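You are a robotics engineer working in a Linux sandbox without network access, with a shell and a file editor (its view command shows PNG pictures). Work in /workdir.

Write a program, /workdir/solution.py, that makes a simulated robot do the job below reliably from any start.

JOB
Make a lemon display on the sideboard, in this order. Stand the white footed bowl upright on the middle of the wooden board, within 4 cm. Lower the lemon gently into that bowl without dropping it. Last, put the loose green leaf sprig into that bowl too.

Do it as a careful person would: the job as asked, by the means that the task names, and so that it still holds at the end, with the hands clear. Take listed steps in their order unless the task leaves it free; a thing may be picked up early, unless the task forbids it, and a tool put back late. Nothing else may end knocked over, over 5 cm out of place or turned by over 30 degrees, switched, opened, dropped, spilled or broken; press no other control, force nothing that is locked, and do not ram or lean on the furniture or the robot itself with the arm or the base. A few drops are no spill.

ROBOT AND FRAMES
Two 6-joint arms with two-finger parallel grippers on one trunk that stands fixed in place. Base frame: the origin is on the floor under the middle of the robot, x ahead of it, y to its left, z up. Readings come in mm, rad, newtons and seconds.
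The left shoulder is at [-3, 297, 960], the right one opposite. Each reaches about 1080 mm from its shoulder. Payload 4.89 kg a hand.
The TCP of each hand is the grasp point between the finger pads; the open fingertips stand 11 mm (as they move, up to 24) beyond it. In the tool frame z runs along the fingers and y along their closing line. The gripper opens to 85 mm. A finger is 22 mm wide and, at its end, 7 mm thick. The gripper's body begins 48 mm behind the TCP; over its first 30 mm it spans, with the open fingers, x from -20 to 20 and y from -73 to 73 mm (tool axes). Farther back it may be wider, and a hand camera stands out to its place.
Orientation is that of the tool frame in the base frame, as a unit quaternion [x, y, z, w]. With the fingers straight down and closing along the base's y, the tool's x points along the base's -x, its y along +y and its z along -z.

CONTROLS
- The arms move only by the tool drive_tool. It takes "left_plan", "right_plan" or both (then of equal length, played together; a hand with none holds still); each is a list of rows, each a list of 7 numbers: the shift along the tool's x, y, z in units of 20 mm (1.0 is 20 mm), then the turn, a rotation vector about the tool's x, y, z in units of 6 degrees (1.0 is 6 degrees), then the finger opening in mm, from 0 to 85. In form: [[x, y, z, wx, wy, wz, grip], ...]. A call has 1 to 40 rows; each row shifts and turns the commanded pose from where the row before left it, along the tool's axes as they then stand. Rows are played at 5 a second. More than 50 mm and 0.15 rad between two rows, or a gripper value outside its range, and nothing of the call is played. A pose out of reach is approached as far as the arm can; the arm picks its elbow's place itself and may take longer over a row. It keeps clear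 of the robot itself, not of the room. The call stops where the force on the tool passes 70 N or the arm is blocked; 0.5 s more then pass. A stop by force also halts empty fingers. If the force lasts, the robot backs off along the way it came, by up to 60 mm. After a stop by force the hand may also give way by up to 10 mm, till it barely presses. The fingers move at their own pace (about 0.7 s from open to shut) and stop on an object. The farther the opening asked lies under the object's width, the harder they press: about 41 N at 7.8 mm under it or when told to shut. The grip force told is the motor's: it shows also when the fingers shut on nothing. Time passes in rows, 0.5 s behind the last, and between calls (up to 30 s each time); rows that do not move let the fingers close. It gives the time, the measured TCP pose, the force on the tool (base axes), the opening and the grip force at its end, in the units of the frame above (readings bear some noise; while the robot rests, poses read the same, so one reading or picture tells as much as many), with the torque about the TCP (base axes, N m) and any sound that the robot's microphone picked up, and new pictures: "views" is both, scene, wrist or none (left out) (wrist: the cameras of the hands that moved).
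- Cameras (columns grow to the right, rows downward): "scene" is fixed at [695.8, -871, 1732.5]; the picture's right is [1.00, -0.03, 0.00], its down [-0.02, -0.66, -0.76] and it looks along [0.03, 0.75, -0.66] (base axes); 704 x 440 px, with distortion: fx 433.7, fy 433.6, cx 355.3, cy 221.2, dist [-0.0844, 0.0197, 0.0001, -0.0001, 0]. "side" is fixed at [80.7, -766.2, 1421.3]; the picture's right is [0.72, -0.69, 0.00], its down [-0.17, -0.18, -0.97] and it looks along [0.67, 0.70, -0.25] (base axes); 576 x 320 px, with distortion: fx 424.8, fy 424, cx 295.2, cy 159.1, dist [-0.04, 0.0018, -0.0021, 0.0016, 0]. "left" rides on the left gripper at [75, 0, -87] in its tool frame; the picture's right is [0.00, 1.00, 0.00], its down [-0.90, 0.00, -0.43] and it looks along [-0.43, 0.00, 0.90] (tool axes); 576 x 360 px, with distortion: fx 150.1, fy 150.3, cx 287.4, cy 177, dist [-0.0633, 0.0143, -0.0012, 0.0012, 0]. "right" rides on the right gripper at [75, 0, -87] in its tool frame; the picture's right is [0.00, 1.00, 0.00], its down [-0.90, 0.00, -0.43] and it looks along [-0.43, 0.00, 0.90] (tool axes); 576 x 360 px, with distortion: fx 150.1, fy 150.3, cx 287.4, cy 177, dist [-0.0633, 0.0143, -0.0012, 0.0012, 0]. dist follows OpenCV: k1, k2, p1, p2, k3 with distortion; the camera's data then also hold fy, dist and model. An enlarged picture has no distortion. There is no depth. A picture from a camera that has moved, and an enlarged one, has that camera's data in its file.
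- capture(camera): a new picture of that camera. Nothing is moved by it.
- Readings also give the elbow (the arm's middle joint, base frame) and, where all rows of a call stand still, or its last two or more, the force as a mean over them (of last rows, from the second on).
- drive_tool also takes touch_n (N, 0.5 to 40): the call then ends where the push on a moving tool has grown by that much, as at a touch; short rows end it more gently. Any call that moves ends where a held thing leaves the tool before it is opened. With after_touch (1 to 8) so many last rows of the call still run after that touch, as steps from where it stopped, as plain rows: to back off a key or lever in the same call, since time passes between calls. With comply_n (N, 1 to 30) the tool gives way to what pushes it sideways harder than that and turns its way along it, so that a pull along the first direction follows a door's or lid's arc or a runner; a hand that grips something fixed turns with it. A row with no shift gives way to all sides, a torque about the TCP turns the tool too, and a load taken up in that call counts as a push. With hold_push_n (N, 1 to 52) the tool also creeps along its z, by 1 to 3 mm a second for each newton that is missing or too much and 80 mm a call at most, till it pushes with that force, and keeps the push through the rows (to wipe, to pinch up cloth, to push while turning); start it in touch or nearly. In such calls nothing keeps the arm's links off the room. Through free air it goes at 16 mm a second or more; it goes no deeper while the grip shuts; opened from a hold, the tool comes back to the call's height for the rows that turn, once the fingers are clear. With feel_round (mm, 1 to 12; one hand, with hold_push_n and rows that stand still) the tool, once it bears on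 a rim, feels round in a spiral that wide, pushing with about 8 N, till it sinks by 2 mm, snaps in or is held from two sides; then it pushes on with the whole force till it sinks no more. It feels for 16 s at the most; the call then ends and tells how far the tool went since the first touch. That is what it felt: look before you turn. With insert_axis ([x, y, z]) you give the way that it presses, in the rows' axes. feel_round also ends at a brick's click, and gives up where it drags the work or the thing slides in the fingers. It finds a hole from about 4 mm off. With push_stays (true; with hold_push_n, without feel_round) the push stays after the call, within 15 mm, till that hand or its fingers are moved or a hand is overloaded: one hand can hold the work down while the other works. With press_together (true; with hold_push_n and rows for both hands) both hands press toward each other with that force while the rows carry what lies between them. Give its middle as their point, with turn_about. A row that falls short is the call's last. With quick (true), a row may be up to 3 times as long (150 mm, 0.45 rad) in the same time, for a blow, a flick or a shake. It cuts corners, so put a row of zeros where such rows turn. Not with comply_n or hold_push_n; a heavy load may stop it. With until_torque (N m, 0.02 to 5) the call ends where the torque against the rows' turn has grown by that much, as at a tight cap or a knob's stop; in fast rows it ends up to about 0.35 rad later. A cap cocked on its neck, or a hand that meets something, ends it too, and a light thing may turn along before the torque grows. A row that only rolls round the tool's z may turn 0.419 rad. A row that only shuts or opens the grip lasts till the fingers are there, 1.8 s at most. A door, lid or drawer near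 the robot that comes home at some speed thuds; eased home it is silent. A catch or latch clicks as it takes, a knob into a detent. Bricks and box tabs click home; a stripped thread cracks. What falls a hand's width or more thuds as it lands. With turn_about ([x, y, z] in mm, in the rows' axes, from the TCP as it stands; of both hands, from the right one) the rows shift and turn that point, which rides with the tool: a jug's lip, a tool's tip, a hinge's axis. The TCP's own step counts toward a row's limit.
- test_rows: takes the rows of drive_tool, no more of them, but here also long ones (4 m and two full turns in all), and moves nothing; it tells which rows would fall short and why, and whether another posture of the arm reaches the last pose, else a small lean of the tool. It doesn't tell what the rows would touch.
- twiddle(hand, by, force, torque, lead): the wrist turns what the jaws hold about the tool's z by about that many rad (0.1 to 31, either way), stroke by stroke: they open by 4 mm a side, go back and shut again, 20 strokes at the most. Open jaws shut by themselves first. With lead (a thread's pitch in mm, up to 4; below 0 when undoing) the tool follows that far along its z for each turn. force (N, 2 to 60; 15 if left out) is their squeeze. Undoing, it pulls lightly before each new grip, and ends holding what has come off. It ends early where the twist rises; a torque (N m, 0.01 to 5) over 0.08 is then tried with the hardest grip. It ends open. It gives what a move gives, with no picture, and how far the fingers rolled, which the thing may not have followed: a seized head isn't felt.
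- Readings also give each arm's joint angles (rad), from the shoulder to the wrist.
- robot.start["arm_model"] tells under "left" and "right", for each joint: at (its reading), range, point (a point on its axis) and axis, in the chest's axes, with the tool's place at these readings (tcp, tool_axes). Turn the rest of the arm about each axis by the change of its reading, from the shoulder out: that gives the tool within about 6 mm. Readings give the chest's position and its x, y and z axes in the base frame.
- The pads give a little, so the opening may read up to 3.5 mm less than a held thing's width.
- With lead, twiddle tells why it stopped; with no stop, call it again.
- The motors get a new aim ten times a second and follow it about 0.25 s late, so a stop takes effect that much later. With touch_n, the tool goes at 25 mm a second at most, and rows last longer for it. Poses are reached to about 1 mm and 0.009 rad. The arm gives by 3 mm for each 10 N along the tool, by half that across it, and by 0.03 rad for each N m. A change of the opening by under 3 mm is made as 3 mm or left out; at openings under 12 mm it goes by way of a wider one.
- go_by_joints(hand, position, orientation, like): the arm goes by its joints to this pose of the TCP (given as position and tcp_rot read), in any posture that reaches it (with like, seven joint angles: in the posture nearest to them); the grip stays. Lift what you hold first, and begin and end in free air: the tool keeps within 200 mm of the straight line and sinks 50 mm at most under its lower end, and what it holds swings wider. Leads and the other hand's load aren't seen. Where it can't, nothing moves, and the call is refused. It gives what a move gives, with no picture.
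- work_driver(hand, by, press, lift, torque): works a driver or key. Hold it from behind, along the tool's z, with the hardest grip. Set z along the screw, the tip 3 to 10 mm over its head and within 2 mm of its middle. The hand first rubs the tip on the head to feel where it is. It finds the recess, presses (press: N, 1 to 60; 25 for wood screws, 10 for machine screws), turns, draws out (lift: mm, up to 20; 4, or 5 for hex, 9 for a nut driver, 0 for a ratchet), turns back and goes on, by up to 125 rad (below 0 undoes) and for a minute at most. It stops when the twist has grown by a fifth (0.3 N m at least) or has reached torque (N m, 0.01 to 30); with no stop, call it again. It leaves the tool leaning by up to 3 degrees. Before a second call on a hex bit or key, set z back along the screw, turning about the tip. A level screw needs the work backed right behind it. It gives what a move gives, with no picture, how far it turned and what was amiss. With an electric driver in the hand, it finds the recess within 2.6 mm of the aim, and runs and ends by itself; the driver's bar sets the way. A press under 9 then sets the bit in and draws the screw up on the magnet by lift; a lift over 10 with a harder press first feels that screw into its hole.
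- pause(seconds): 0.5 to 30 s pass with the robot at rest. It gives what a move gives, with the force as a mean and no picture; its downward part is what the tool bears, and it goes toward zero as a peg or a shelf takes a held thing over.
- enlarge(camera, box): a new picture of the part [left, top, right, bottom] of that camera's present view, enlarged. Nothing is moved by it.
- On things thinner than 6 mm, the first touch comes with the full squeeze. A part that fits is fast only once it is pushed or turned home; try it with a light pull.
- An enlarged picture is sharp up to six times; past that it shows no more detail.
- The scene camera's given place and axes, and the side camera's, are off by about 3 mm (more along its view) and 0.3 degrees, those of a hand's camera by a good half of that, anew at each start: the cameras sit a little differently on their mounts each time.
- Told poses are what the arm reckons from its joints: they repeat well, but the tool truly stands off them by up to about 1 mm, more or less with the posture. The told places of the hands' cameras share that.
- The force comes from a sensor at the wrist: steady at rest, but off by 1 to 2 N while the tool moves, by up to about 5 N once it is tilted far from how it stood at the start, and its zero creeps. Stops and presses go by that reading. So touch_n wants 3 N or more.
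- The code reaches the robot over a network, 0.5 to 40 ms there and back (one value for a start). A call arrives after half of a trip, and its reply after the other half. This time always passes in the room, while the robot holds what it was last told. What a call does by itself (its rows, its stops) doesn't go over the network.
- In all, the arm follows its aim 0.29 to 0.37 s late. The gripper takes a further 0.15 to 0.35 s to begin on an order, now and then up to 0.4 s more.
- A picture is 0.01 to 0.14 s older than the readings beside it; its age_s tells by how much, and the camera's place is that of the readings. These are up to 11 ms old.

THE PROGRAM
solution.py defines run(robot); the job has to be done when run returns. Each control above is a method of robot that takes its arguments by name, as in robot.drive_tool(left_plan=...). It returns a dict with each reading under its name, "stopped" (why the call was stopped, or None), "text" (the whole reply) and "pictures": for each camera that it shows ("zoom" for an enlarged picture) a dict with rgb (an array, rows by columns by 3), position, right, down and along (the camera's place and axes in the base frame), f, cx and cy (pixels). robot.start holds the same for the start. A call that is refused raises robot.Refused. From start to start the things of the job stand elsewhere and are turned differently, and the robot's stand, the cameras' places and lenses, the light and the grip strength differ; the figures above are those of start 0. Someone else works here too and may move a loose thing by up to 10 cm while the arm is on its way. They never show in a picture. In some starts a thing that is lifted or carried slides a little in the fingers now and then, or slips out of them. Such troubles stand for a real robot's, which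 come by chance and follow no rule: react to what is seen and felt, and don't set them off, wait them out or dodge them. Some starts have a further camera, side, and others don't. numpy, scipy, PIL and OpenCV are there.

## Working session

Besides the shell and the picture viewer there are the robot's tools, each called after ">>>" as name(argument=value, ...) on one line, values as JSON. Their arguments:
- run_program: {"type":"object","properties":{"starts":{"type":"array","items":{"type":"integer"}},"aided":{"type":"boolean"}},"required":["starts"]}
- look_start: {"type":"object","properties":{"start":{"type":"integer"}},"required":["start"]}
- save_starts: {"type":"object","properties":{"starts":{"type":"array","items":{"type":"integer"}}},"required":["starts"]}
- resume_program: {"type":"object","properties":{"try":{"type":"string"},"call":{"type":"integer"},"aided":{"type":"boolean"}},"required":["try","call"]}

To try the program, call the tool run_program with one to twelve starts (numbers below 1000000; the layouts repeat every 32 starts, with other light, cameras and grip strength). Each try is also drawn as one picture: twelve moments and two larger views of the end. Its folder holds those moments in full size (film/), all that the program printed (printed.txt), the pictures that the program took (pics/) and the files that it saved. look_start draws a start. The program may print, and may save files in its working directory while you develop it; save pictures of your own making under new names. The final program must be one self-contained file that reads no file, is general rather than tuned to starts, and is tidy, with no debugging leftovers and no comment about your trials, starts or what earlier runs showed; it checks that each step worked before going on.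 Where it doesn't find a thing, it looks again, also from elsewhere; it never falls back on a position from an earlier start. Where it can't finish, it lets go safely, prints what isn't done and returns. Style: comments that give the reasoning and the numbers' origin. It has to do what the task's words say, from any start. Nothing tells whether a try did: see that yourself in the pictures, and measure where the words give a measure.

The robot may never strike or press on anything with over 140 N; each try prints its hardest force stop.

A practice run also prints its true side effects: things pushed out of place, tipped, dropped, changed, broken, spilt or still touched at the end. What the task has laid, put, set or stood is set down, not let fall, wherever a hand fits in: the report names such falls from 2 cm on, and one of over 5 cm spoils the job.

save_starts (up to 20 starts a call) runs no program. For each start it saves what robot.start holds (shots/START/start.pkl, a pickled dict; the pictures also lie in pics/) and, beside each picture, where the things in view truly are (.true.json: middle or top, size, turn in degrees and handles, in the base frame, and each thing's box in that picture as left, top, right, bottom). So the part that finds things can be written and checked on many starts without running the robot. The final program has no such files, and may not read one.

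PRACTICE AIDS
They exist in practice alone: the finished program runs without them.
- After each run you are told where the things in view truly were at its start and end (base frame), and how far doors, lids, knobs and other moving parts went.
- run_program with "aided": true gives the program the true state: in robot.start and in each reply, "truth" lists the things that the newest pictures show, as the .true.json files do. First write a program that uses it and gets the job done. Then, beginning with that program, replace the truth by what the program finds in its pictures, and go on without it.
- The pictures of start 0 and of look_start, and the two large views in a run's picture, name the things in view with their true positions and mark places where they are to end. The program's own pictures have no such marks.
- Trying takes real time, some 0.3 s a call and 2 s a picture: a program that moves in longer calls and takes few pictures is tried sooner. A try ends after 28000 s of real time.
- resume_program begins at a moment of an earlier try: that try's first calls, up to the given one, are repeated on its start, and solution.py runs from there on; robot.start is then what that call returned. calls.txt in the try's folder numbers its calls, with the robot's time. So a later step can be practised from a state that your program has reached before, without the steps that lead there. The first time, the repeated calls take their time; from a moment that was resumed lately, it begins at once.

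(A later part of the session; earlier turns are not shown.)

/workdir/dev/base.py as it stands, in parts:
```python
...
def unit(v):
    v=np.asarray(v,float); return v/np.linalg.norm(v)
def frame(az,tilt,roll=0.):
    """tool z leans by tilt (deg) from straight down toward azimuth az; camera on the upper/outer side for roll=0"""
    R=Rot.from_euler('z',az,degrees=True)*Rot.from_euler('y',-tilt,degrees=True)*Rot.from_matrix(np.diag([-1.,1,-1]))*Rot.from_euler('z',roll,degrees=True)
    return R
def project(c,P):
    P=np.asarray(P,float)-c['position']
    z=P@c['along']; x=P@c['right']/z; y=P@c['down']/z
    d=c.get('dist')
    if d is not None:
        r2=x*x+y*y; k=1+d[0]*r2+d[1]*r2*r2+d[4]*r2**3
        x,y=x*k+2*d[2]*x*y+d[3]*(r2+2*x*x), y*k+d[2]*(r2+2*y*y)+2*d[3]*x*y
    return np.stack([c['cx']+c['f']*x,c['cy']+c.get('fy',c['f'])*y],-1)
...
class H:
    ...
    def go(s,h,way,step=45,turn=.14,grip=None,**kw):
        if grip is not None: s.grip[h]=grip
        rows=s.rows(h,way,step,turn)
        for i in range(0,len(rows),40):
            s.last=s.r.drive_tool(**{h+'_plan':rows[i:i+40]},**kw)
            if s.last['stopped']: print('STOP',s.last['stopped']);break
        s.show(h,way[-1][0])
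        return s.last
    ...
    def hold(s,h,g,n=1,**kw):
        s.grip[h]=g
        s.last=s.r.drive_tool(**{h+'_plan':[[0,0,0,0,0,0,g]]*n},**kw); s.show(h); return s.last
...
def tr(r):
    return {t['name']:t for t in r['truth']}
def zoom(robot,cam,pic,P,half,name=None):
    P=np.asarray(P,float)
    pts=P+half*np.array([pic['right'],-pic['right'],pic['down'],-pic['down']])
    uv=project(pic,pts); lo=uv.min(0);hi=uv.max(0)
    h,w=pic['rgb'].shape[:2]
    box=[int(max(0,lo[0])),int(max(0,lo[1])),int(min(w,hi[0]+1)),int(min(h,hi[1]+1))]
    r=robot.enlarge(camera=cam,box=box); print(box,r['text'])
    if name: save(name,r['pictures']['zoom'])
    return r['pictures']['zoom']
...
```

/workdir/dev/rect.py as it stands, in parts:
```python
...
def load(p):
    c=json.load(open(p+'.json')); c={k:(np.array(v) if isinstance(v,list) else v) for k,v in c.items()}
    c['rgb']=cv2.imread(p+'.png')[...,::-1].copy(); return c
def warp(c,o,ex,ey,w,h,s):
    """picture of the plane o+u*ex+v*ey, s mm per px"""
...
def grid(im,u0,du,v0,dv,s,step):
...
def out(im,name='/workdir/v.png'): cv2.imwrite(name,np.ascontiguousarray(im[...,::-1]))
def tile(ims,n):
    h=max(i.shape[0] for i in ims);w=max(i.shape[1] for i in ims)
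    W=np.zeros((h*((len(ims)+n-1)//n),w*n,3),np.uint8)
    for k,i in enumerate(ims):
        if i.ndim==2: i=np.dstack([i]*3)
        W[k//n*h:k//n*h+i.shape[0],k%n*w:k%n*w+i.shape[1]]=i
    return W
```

>>> run_program(starts=[1,2,4,5,6,7,9,11,12,14,15,16], aided=true)

```text
start 1: the program ran to its end; ended at 3 s after 3 calls; force stops 0; side effects: none; picture: runs/008_start1/film.png
truly, at the start (base frame, mm): footed bowl middle [1022.0, -456.0, 1005.0], turned -1.0 degrees; chopping board top [866.0, -125.0, 936.0], turned 91.0 degrees; lemon middle [881.0, 130.0, 942.0], turned 163.0 degrees; leaf sprig middle [721.0, 274.0, 921.0], turned -16.0 degrees
truly, at the end (base frame, mm): footed bowl middle [1022.0, -456.0, 1005.0], turned -1.0 degrees; chopping board top [866.0, -125.0, 936.0], turned 91.0 degrees; lemon middle [881.0, 130.0, 942.0], turned 163.0 degrees; leaf sprig middle [721.0, 274.0, 921.0], turned -16.0 degrees

start 2: the program ran to its end; ended at 3 s after 3 calls; force stops 0; side effects: none; picture: runs/008_start2/film.png
truly, at the start (base frame, mm): footed bowl middle [773.0, -351.0, 1005.0], turned -91.0 degrees; chopping board top [885.0, -26.0, 936.0], turned 90.0 degrees; lemon middle [1075.0, 413.0, 943.0], turned -69.0 degrees; leaf sprig middle [802.0, 492.0, 921.0], turned 42.0 degrees
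truly, at the end (base frame, mm): footed bowl middle [773.0, -351.0, 1005.0], turned -91.0 degrees; chopping board top [885.0, -26.0, 936.0], turned 90.0 degrees; lemon middle [1075.0, 413.0, 943.0], turned -69.0 degrees; leaf sprig middle [802.0, 492.0, 921.0], turned 42.0 degrees

start 4: the program ran to its end; ended at 3 s after 3 calls; force stops 0; side effects: none; picture: runs/008_start4/film.png
truly, at the start (base frame, mm): footed bowl middle [875.0, -404.0, 1005.0], turned 15.0 degrees; chopping board top [750.0, -26.0, 936.0], turned -177.0 degrees; lemon middle [1046.0, 318.0, 943.0], turned -49.0 degrees; leaf sprig middle [782.0, 364.0, 921.0], turned 75.0 degrees
truly, at the end (base frame, mm): footed bowl middle [875.0, -404.0, 1005.0], turned 15.0 degrees; chopping board top [750.0, -26.0, 936.0], turned -177.0 degrees; lemon middle [1046.0, 318.0, 943.0], turned -49.0 degrees; leaf sprig middle [782.0, 364.0, 921.0], turned 75.0 degrees

start 5: the program ran to its end; ended at 3 s after 3 calls; force stops 0; side effects: none; picture: runs/008_start5/film.png
truly, at the start (base frame, mm): footed bowl middle [911.0, -352.0, 1005.0], turned -92.0 degrees; chopping board top [739.0, 40.0, 936.0], turned -89.0 degrees; lemon middle [962.0, 192.0, 943.0], turned -128.0 degrees; leaf sprig middle [740.0, 416.0, 921.0], turned 144.0 degrees
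truly, at the end (base frame, mm): footed bowl middle [911.0, -352.0, 1005.0], turned -92.0 degrees; chopping board top [739.0, 40.0, 936.0], turned -89.0 degrees; lemon middle [962.0, 192.0, 943.0], turned -128.0 degrees; leaf sprig middle [740.0, 416.0, 921.0], turned 144.0 degrees

start 6: the program ran to its end; ended at 3 s after 3 calls; force stops 0; side effects: none; picture: runs/008_start6/film.png
truly, at the start (base frame, mm): footed bowl middle [971.0, -304.0, 1005.0], turned 10.0 degrees; chopping board top [833.0, 5.0, 936.0], turned -174.0 degrees; lemon middle [1061.0, 247.0, 944.0], turned -92.0 degrees; leaf sprig middle [765.0, 507.0, 921.0], turned -69.0 degrees
truly, at the end (base frame, mm): footed bowl middle [971.0, -304.0, 1005.0], turned 10.0 degrees; chopping board top [833.0, 5.0, 936.0], turned -174.0 degrees; lemon middle [1061.0, 247.0, 944.0], turned -92.0 degrees; leaf sprig middle [765.0, 507.0, 921.0], turned -69.0 degrees

start 7: the program ran to its end; ended at 3 s after 3 calls; force stops 0; side effects: none; picture: runs/008_start7/film.png
truly, at the start (base frame, mm): footed bowl middle [819.0, -306.0, 1005.0], turned 173.0 degrees; chopping board top [693.0, 37.0, 936.0], turned -171.0 degrees; lemon middle [945.0, 287.0, 943.0], turned 31.0 degrees; leaf sprig middle [698.0, 359.0, 921.0], turned -61.0 degrees
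truly, at the end (base frame, mm): footed bowl middle [819.0, -306.0, 1005.0], turned 173.0 degrees; chopping board top [693.0, 37.0, 936.0], turned -171.0 degrees; lemon middle [945.0, 287.0, 943.0], turned 31.0 degrees; leaf sprig middle [698.0, 359.0, 921.0], turned -61.0 degrees; toaster lever middle [900.0, 461.0, 1040.0], slid to -0.0 (shut 0.0, open 76.0)
truly, parts that move: toaster lever slides from 0 (shut) to 76 (open) mm: -0 at the start, -0 to -0 on the way, -0 at the end

start 9: the program ran to its end; ended at 3 s after 3 calls; force stops 0; side effects: none; picture: runs/008_start9/film.png
truly, at the start (base frame, mm): footed bowl middle [792.0, -398.0, 1005.0], turned 160.0 degrees; chopping board top [787.0, 35.0, 936.0], turned 177.0 degrees; lemon middle [735.0, 369.0, 943.0], turned -105.0 degrees; leaf sprig middle [763.0, 306.0, 921.0], turned 163.0 degrees
truly, at the end (base frame, mm): footed bowl middle [792.0, -398.0, 1005.0], turned 160.0 degrees; chopping board top [787.0, 35.0, 936.0], turned 177.0 degrees; lemon middle [735.0, 369.0, 943.0], turned -105.0 degrees; leaf sprig middle [763.0, 306.0, 921.0], turned 163.0 degrees

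start 11: the program ran to its end; ended at 3 s after 3 calls; force stops 0; side effects: none; picture: runs/008_start11/film.png
truly, at the start (base frame, mm): footed bowl middle [841.0, -465.0, 1005.0], turned -92.0 degrees; chopping board top [818.0, -172.0, 936.0], turned -172.0 degrees; lemon middle [1047.0, 132.0, 943.0], turned -10.0 degrees; leaf sprig middle [736.0, 268.0, 921.0], turned 8.0 degrees
truly, at the end (base frame, mm): footed bowl middle [841.0, -465.0, 1005.0], turned -92.0 degrees; chopping board top [818.0, -172.0, 936.0], turned -172.0 degrees; lemon middle [1047.0, 132.0, 943.0], turned -10.0 degrees; leaf sprig middle [736.0, 268.0, 921.0], turned 8.0 degrees

start 12: the program ran to its end; ended at 3 s after 3 calls; force stops 0; side effects: none; picture: runs/008_start12/film.png
truly, at the start (base frame, mm): footed bowl middle [803.0, -345.0, 1005.0], turned -93.0 degrees; chopping board top [712.0, -15.0, 936.0], turned -95.0 degrees; lemon middle [745.0, 353.0, 943.0], turned 75.0 degrees; leaf sprig middle [668.0, 480.0, 921.0], turned -103.0 degrees
truly, at the end (base frame, mm): footed bowl middle [803.0, -345.0, 1005.0], turned -93.0 degrees; chopping board top [712.0, -15.0, 936.0], turned -95.0 degrees; lemon middle [745.0, 353.0, 943.0], turned 75.0 degrees; leaf sprig middle [668.0, 480.0, 921.0], turned -103.0 degrees; toaster lever middle [900.0, 461.0, 1040.0], slid to -0.0 (shut 0.0, open 76.0)
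truly, parts that move: toaster lever slides from 0 (shut) to 76 (open) mm: -0 at the start, -0 to -0 on the way, -0 at the end

start 14: the program ran to its end; ended at 3 s after 3 calls; force stops 0; side effects: none; picture: runs/008_start14/film.png
truly, at the start (base frame, mm): footed bowl middle [788.0, -346.0, 1005.0], turned -173.0 degrees; chopping board top [749.0, 10.0, 936.0], turned 78.0 degrees; lemon middle [848.0, 418.0, 943.0], turned -24.0 degrees; leaf sprig middle [655.0, 480.0, 921.0], turned -92.0 degrees
truly, at the end (base frame, mm): footed bowl middle [788.0, -346.0, 1005.0], turned -173.0 degrees; chopping board top [749.0, 10.0, 936.0], turned 78.0 degrees; lemon middle [848.0, 418.0, 943.0], turned -24.0 degrees; leaf sprig middle [655.0, 480.0, 921.0], turned -92.0 degrees

start 15: the program ran to its end; ended at 3 s after 3 calls; force stops 0; side effects: none; picture: runs/008_start15/film.png
truly, at the start (base frame, mm): footed bowl middle [767.0, -430.0, 1005.0], turned 179.0 degrees; chopping board top [760.0, -10.0, 936.0], turned 90.0 degrees; lemon middle [950.0, 331.0, 943.0], turned 49.0 degrees; leaf sprig middle [691.0, 487.0, 921.0], turned 178.0 degrees
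truly, at the end (base frame, mm): footed bowl middle [767.0, -430.0, 1005.0], turned 179.0 degrees; chopping board top [760.0, -10.0, 936.0], turned 90.0 degrees; lemon middle [950.0, 331.0, 943.0], turned 49.0 degrees; leaf sprig middle [691.0, 487.0, 921.0], turned 178.0 degrees

start 16: the program ran to its end; ended at 3 s after 3 calls; force stops 0; side effects: none; picture: runs/008_start16/film.png
truly, at the start (base frame, mm): footed bowl middle [741.0, -229.0, 1005.0], turned 176.0 degrees; chopping board top [743.0, 157.0, 936.0], turned 178.0 degrees; lemon middle [752.0, 318.0, 942.0], turned 124.0 degrees; leaf sprig middle [690.0, 636.0, 921.0], turned 176.0 degrees
truly, at the end (base frame, mm): footed bowl middle [741.0, -229.0, 1005.0], turned 176.0 degrees; chopping board top [743.0, 157.0, 936.0], turned 178.0 degrees; lemon middle [752.0, 318.0, 942.0], turned 124.0 degrees; leaf sprig middle [690.0, 636.0, 921.0], turned 176.0 degrees
```

```bash
cd /workdir/dev; python3 -c "
from rect import *
ims=[]
for k in [1,7,14]:
    P=pickle.load(open(f'../runs/008_start{k}/survey.pkl','rb'))['pics']
    ims+= [P['left']['rgb'][::-1,::-1],P['left_z']['rgb'][::-1,::-1],P['right_z']['rgb'][::-1,::-1]]
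out(tile(ims,3))"
```

```text
(no output)
```

View /workdir/v.png

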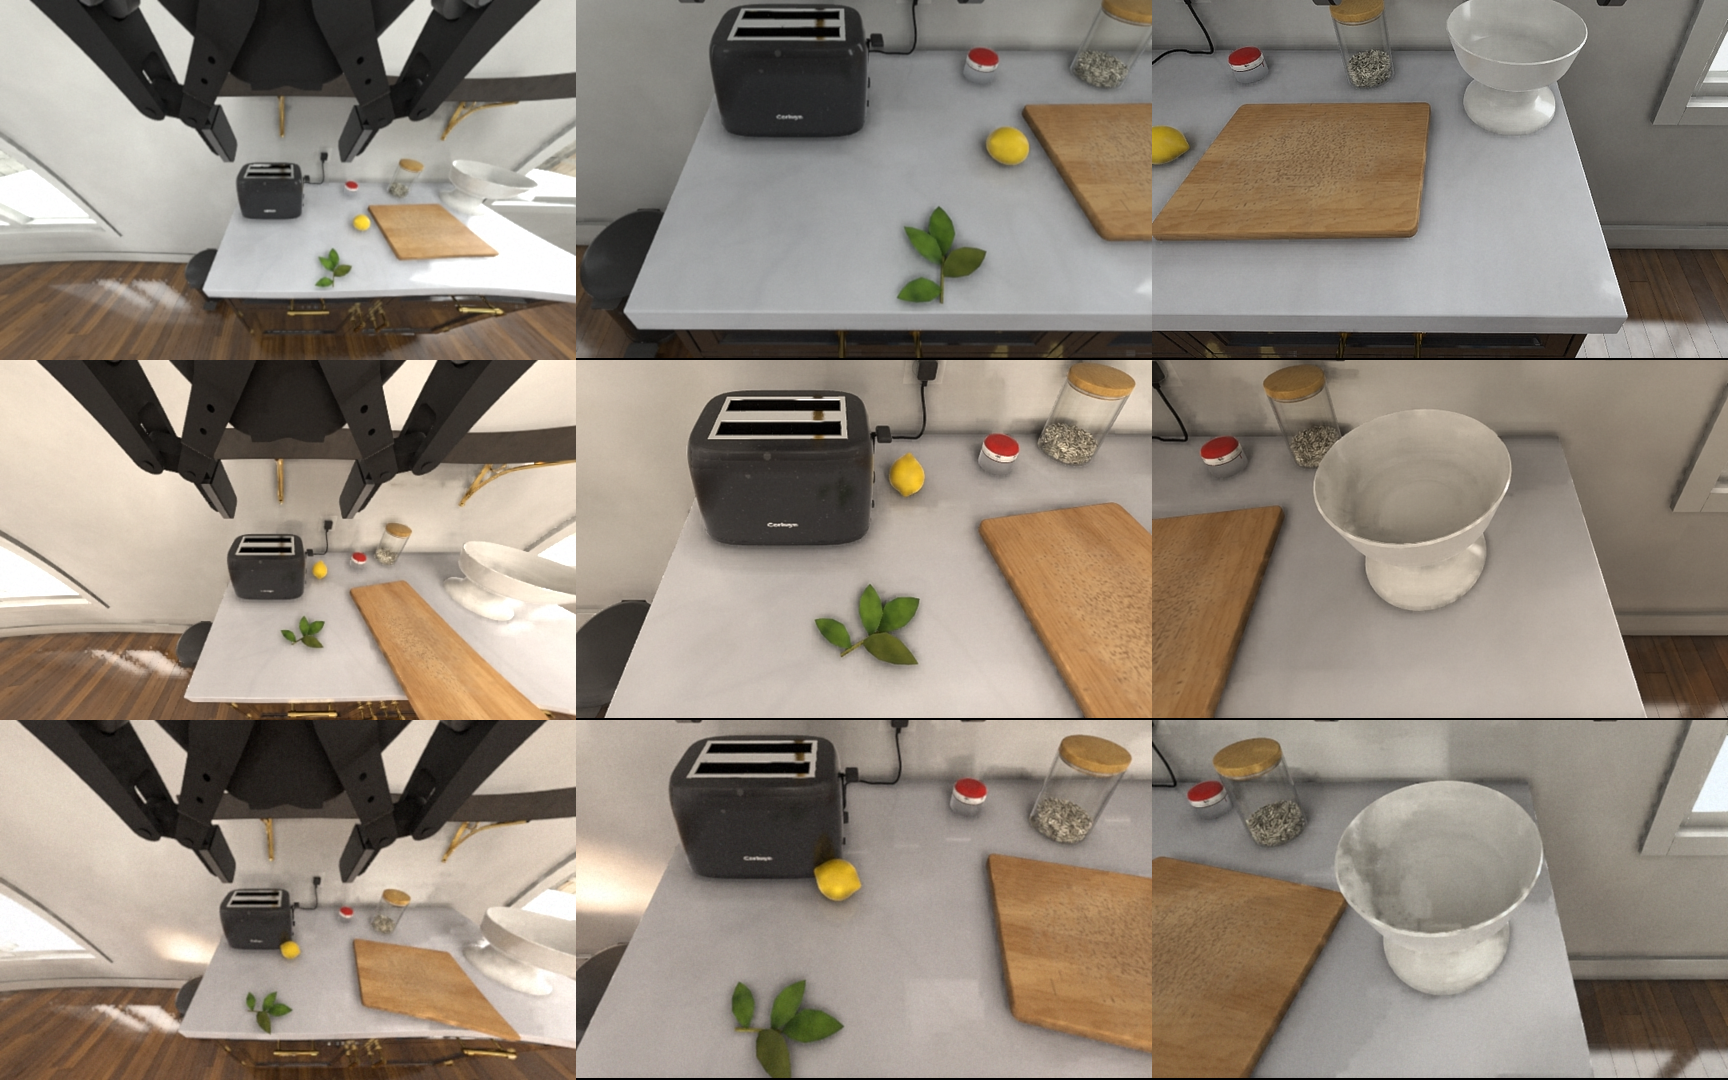

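```bash
cd /workdir/dev; cat > stats.py <<'E'
from rect import *
import os,glob
def balance(rgb):
    f=rgb.astype(np.float32); mx=f.max(2); mn=f.min(2)
    ok=(mx>70)&(mx<250)&(mx-mn<.3*mx)
    w=np.median(f[ok]/f[ok].mean(1,keepdims=True),0)
    lev=np.percentile(f[ok].mean(1),60)
    return f/w/lev,w,lev
def truth(s):
    T={}
    for f in glob.glob(f'../shots/{s}/pics/*.true.json'):
        for t in json.load(open(f))['things']: T[t['name']]=t
    return T
if __name__=='__main__':
  D={k:[] for k in['lemon','board','A','C','w']}
  sets=[(s,c) for s in os.listdir('../shots') for n,c in pickle.load(open(f'../shots/{s}/start.pkl','rb'))['pictures'].items() if n in('scene','side')]
  sets+=[(f.split('start')[1].split('/')[0],c) for f in glob.glob('../runs/*/survey.pkl') for n,c in pickle.load(open(f,'rb'))['pics'].items() if n!='scene']
  for s,c in sets:
    T=truth(s); f,w,lev=balance(c['rgb']); D['w'].append([*w,lev])
    hsv=cv2.cvtColor(cv2.blur(f,(3,3)),cv2.COLOR_RGB2HSV)
    sp=T['leaf sprig'];a=np.radians(sp['yaw']);ex=np.array([np.cos(a),np.sin(a),0]);ey=np.array([-ex[1],ex[0],0])
    for k,P in dict(lemon=T['lemon']['centre'],board=T['chopping board']['top'],A=sp['centre']+30*ex+4*ey+[0,0,3],C=sp['centre']-8*ex-24*ey+[0,0,3]).items():
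        u,v=project(c,P).round().astype(int)
        if 0<=u<f.shape[1] and 0<=v<f.shape[0] and hsv[v,u,1]>.25: D[k].append(hsv[v,u])
  np.set_printoptions(precision=2,suppress=True,linewidth=200)
  for k,v in D.items(): print(k,len(v));print(np.percentile(v,[0,3,10,50,90,97,100],axis=0).T)
  P=pickle.load(open('../runs/008_start14/survey.pkl','rb'))['pics']
  for k in [1,7,14]:
    P=pickle.load(open(f'../runs/008_start{k}/survey.pkl','rb'))['pics']['left_z']
    hsv=cv2.cvtColor(cv2.blur(balance(P['rgb'])[0],(3,3)),cv2.COLOR_RGB2HSV)[::-1,::-1]
    pts={1:[(550,10),(405,57),(210,90)],7:[(525,20),(424,85),(200,130)],14:[(523,28),(393,70),(180,100),(252,128)]}[k]
    print([hsv[v,u] for u,v in pts])
E
python3 stats.py
```

```text
lemon 122
[[37.45 46.19 47.16 48.46 49.36 50.24 55.75]
 [ 0.5   0.68  0.72  0.75  0.79  0.79  0.82]
 [ 0.68  0.74  0.93  1.11  1.27  1.36  1.74]]
board 117
[[29.19 29.99 30.88 31.89 33.46 33.74 34.6 ]
 [ 0.35  0.36  0.38  0.39  0.41  0.42  0.44]
 [ 0.7   0.75  0.78  0.86  0.95  0.98  1.45]]
A 105
[[48.18 82.19 83.07 85.58 90.03 92.4  94.19]
 [ 0.26  0.28  0.33  0.57  0.67  0.7   0.77]
 [ 0.37  0.42  0.45  0.53  0.64  0.67  1.06]]
C 82
[[63.26 67.39 68.36 70.17 72.3  73.75 81.72]
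 [ 0.25  0.27  0.34  0.53  0.62  0.63  0.66]
 [ 0.34  0.36  0.39  0.43  0.53  0.57  0.82]]
w 132
[[  0.97   0.99   1.     1.04   1.08   1.11   1.12]
 [  0.98   0.99   0.99   1.     1.02   1.02   1.03]
 [  0.87   0.89   0.91   0.95   1.     1.     1.01]
 [123.   133.98 140.67 160.83 183.67 199.09 209.  ]]
[array([35.95,  0.56,  0.86], dtype=float32), array([2.22, 0.77, 0.83], dtype=float32), array([228.22,   0.03,   0.27], dtype=float32)]
[array([36.28,  0.48,  0.78], dtype=float32), array([2.42, 0.74, 0.85], dtype=float32), array([250.08,   0.03,   0.3 ], dtype=float32)]
[array([36.03,  0.49,  0.88], dtype=float32), array([1.64, 0.76, 0.89], dtype=float32), array([51.32,  0.03,  0.28], dtype=float32), array([37.1 ,  0.41,  0.22], dtype=float32)]
```

```bash
cd /workdir/dev; cat > e6.py <<'E'
def run(robot):
    m=H(robot); m.show=lambda *a:None
    T=tr(robot.start); b=np.array(T['footed bowl']['centre'])
    import builtins
    o=[]
    for az in (0,70):
      R=frame(az,0,0); u=np.array([np.cos(np.radians(az)),np.sin(np.radians(az)),0])
      for d in ([45,55,63,70,77] if az==0 else [55,70]):
        p=b+d*u
        m.go('right',[([p[0],p[1],1150],R),([p[0],p[1],1085],R)],grip=0)
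        r=m.go('right',[([p[0],p[1],1020],R)],step=3,touch_n=3)
        o.append(('probe',az,d+11,round(r['right_position'][2]-24.5-914,1)))
        m.go('right',[([p[0],p[1],1150],R)])
    for az,pitch,depth in[(0,0,27),(30,25,22),(55,40,18),(-55,-40,18)]:
        t=tr(robot.capture(camera='scene'))['footed bowl']; b=np.array(t['centre']); o.append((az,pitch,t['centre'],t['yaw']))
        R=frame(az,14,90)*Rot.from_euler('y',pitch,degrees=True)
        u=np.array([np.cos(np.radians(az)),np.sin(np.radians(az)),0]); z=R.apply([0,0,1])
        g=np.array([b[0],b[1],1094])-116*u+depth*frame(az,14,90).apply([0,0,1])
        m.go('right',[(g+[0,0,110],R),(g-60*z,R)],grip=50); m.go('right',[(g,R)],step=15)
        r=m.hold('right',0,4); o.append((z.round(2),r['right_gripper_width'],r['right_ft_force'],r['right_moment']))
        up=list(R.inv().apply([0,0,4/20]))
        robot.drive_tool(right_plan=[up+[0,0,0,0]]*8); r=robot.pause(seconds=3)
        t=tr(robot.capture(camera='scene'))['footed bowl']; o.append((t['centre'],t['yaw'],t['tilt'],t['foot_top_z'],r['right_gripper_width'],r['right_ft_force'],r['right_moment']))
        robot.drive_tool(right_plan=[[-x for x in up]+[0,0,0,0]]*8)
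        m.hold('right',50,4); m.go('right',[(g-60*z,R),(g+[0,0,110],R)],step=20)
    print('\n'*3)
    for x in o: print(*x)
E
sed -i "s/print('STOP',s.last\['stopped'\]);break/break/" base.py; cat base.py e6.py > ../solution.py
```

```text
(no output)
```

>>> run_program(starts=[10], aided=true)

```text
start 10: the program ran to its end; ended at 133 s after 61 calls; force stops 0; side effects: none; picture: runs/009_start10/film.png
truly, at the start (base frame, mm): footed bowl middle [721.0, -408.0, 1005.0], turned 163.0 degrees; chopping board top [736.0, -51.0, 936.0], turned -83.0 degrees; lemon middle [757.0, 216.0, 942.0], turned 90.0 degrees; leaf sprig middle [887.0, 326.0, 921.0], turned 1.0 degrees
truly, at the end (base frame, mm): footed bowl middle [710.0, -401.0, 1005.0], turned 168.0 degrees; chopping board top [736.0, -51.0, 936.0], turned -83.0 degrees; lemon middle [757.0, 216.0, 942.0], turned 90.0 degrees; leaf sprig middle [887.0, 326.0, 921.0], turned 1.0 degrees; wooden board middle [736.0, -51.0, 925.0], turned -83.0 degrees
truly, parts that move: right sideboard drawer slides from 0 (shut) to 330 (open) mm: 0 at the start, 0 to 0 on the way, 0 at the end




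probe 0 56 93.4
probe 0 66 93.5
probe 0 74 97.8
probe 0 81 102.1
probe 0 88 108.8
probe 70 66 93.4
probe 70 81 103.6
0 0 [721.0, -408.0, 1005.0] 163.0
[ 0.24  0.   -0.97] 5.9 [4.1, -1.0, 0.1] [0.22, -0.47, -0.41]
[708.0, -403.0, 1018.0] 167.0 9 [904.0, 1133.0] 9.2 [0.3, -1.0, -11.9] [0.06, 1.01, -0.04]
30 25 [717.0, -402.0, 1005.0] 167.0
[-0.02  0.48 -0.88] 6.5 [1.7, -1.8, -2.5] [0.72, -0.33, -0.7]
[705.0, -406.0, 1018.0] 169.0 9 [902.0, 1135.0] 10.8 [-0.3, -0.7, -14.7] [-0.22, 0.83, -0.01]
55 40 [712.0, -400.0, 1005.0] 171.0
[-0.42  0.52 -0.74] 5.1 [1.5, 0.7, 0.0] [0.81, 0.04, 0.25]
[712.0, -419.0, 1019.0] 163.0 10 [902.0, 1135.0] 9.2 [-1.6, -1.4, -12.7] [-0.42, 0.68, -0.08]
-55 -40 [713.0, -404.0, 1005.0] 169.0
[-0.42 -0.52 -0.74] 8.1 [4.5, -1.4, 3.7] [0.05, -0.1, 0.25]
[704.0, -392.0, 1018.0] 171.0 10 [902.0, 1135.0] 9.2 [0.7, 0.0, -7.5] [0.68, 0.28, -0.1]
```

```bash
cd /workdir/dev; python3 -c "
from rect import *
P=pickle.load(open('../runs/007_start0/survey.pkl','rb'))['pics']
ims=[]
s=pickle.load(open('../shots/32/start.pkl','rb'))['pictures']
for c,z in [(P['left_z'],930),(s['scene'],930),(P['left_z'],914)]:
    im=warp(c,[1250,500,z],[0,-1,0],[-1,0,0],500,440,.75);ims.append(grid(im,500,-1,1250,-1,.75,50))
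c=pickle.load(open('../runs/005_start0/l0.pkl','rb'));d=unit(np.array([837,349,943])-c['position']);print(d)
ex=unit(np.cross(d,[1,0,0]));ey=np.cross(d,ex)
im=warp(c,np.array([837,349,943])-55*ex-55*ey,ex,ey,440,440,.25);ims.append(grid(im,-55,1,-55,1,.25,10))
out(tile(ims,4))"
```

```text
[ 0.2832005  -0.5558633  -0.78154556]
```

View /workdir/v.png

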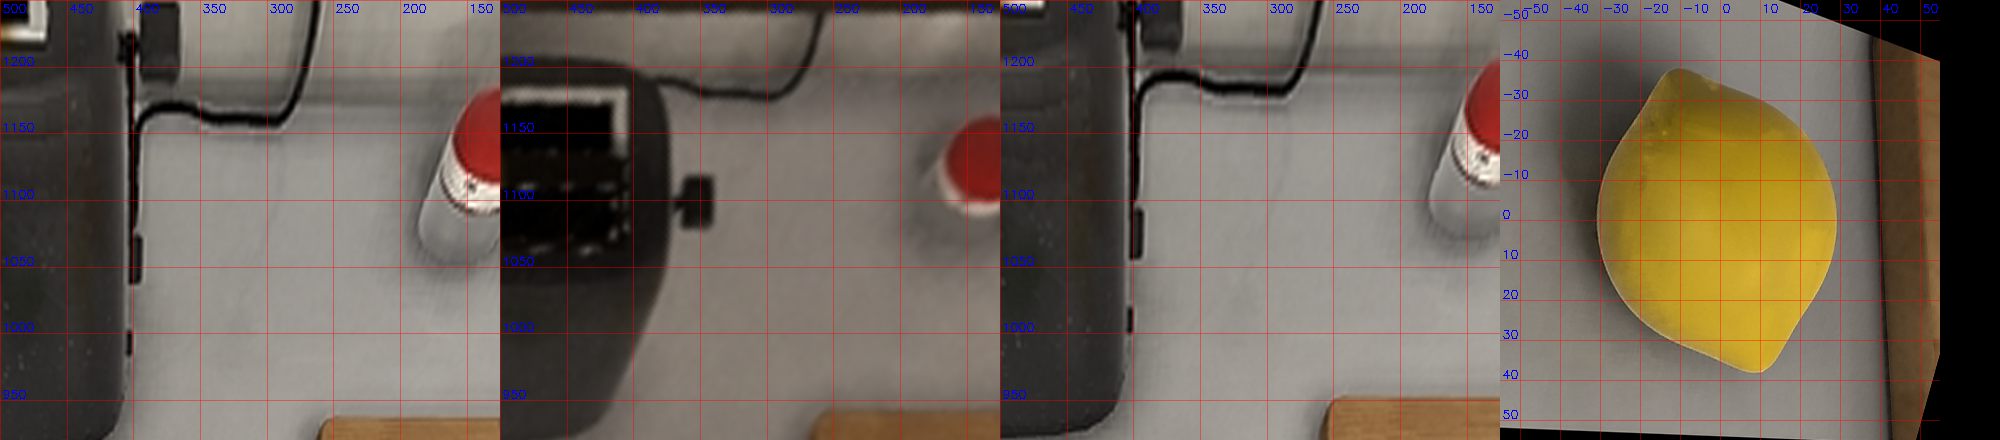

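```bash
cd /workdir/dev; cat > e7.py <<'E'
def run(robot):
    m=H(robot); m.show=lambda *a:None
    o=[]
    for az,pitch,depth in[(0,0,27),(0,0,34),(0,0,40),(0,0,45),(30,25,32)]:
        t=tr(robot.capture(camera='scene'))['footed bowl']; b=np.array(t['centre']); o.append((az,pitch,depth,t['centre'],t['yaw']))
        R=frame(az,14,90)*Rot.from_euler('y',pitch,degrees=True)
        u=np.array([np.cos(np.radians(az)),np.sin(np.radians(az)),0]); z=R.apply([0,0,1])
        g=np.array([b[0],b[1],1094])-116*u+depth*frame(az,14,90).apply([0,0,1])
        m.go('right',[(g+[0,0,120],R),(g-70*z,R)],grip=40); r=m.go('right',[(g,R)],step=15,touch_n=6)
        o.append(('  in',r['stopped'] is not None,np.round(r['right_position']-g,1)))
        r=m.hold('right',0,4); o.append(('  ',r['right_gripper_width'],r['right_finger_force'],r['right_ft_force'],r['right_moment']))
        up=list(R.inv().apply([0,0,4/20]))
        for n in (8,8):
            robot.drive_tool(right_plan=[up+[0,0,0,0]]*n); r=robot.pause(seconds=3)
            t=tr(robot.capture(camera='scene'))['footed bowl']; o.append(('  ',t['centre'],t['yaw'],t['tilt'],'foot',round(t['centre'][2]-914-91*np.cos(np.radians(t['tilt']))-91*np.sin(np.radians(t['tilt']))),r['right_gripper_width'],r['right_finger_force'],r['right_ft_force'],r['right_moment']))
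        r=robot.capture(camera='side');zoom(robot,'side',r['pictures']['side'],b+[-30,0,70],170,f'd{depth}')
        robot.drive_tool(right_plan=[[-x for x in up]+[0,0,0,0]]*16)
        m.hold('right',40,4); m.go('right',[(g-70*z,R),(g+[0,0,120],R)],step=20)
    for x in o: print(*x)
E
sed -i "s/; print(box,r\['text'\])//" base.py; cat base.py e7.py > ../solution.py
```

```text
(no output)
```

>>> run_program(starts=[10], aided=true)

```text
start 10: the program ran to its end; ended at 140 s after 75 calls; force stops 0; side effects: none; picture: runs/010_start10/film.png
truly, at the start (base frame, mm): footed bowl middle [721.0, -408.0, 1005.0], turned 163.0 degrees; chopping board top [736.0, -51.0, 936.0], turned -83.0 degrees; lemon middle [757.0, 216.0, 942.0], turned 90.0 degrees; leaf sprig middle [887.0, 326.0, 921.0], turned 1.0 degrees
truly, at the end (base frame, mm): footed bowl middle [760.0, -349.0, 1005.0], turned 165.0 degrees; chopping board top [736.0, -51.0, 936.0], turned -83.0 degrees; lemon middle [757.0, 216.0, 942.0], turned 90.0 degrees; leaf sprig middle [887.0, 326.0, 921.0], turned 1.0 degrees; wooden board middle [736.0, -51.0, 925.0], turned -83.0 degrees
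truly, parts that move: right sideboard drawer slides from 0 (shut) to 330 (open) mm: 0 at the start, 0 to 0 on the way, 0 at the end
0 0 27 [721.0, -408.0, 1005.0] 163.0
  in False [-0.7  0.2 -0.3]
   5.9 22.5 [3.7, -1.0, 0.1] [0.29, -0.36, -0.39]
   [707.0, -403.0, 1019.0] 167.0 10 foot 0 9.7 22.4 [0.8, -0.9, -12.3] [0.07, 1.08, -0.03]
   [698.0, -403.0, 1039.0] 166.0 16 foot 12 15.1 19.4 [0.8, -0.4, -13.3] [0.01, 1.07, -0.01]
0 0 34 [718.0, -402.0, 1005.0] 167.0
  in False [ 1.  -0.4 -0.3]
   0.0 18.4 [0.5, 0.3, -0.1] [-0.03, 0.07, -0.01]
   [772.0, -342.0, 1005.0] 167.0 0 foot 0 0.0 18.1 [0.2, -0.1, -0.2] [0.04, 0.02, -0.01]
   [772.0, -342.0, 1005.0] 167.0 0 foot 0 0.0 18.3 [0.3, -0.6, -1.1] [0.09, 0.0, 0.0]
0 0 40 [772.0, -342.0, 1005.0] 167.0
  in False [-0.2  0.6 -0.6]
   4.9 21.9 [2.4, -1.0, -0.9] [-0.01, -0.52, -0.06]
   [762.0, -342.0, 1022.0] 167.0 7 foot 7 7.6 21.9 [0.2, -0.8, -13.3] [0.15, 1.2, -0.02]
   [763.0, -342.0, 1058.0] 167.0 6 foot 44 7.6 21.4 [0.3, -0.6, -13.6] [0.13, 1.22, -0.01]
0 0 45 [767.0, -342.0, 1005.0] 167.0
  in False [0.2 0.3 0.7]
   5.9 23.2 [2.7, -0.6, 1.7] [0.1, -0.4, 0.01]
   [758.0, -343.0, 1018.0] 167.0 8 foot 1 7.3 21.9 [0.3, -0.4, -13.0] [0.1, 1.21, 0.0]
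   [759.0, -343.0, 1057.0] 167.0 6 foot 43 7.3 22.4 [0.5, -0.1, -13.3] [0.07, 1.25, -0.04]
30 25 32 [762.0, -343.0, 1005.0] 167.0
  in False [ 0.3 -0.7 -0.1]
   7.3 22.5 [1.8, -1.8, -1.9] [1.2, -0.28, -0.67]
   [755.0, -355.0, 1018.0] 162.0 9 foot 0 9.7 22.0 [-0.4, -1.6, -15.2] [-0.08, 0.98, -0.02]
   [755.0, -356.0, 1049.0] 161.0 10 foot 30 11.1 22.0 [-0.2, -1.7, -15.5] [-0.1, 1.01, -0.03]
```

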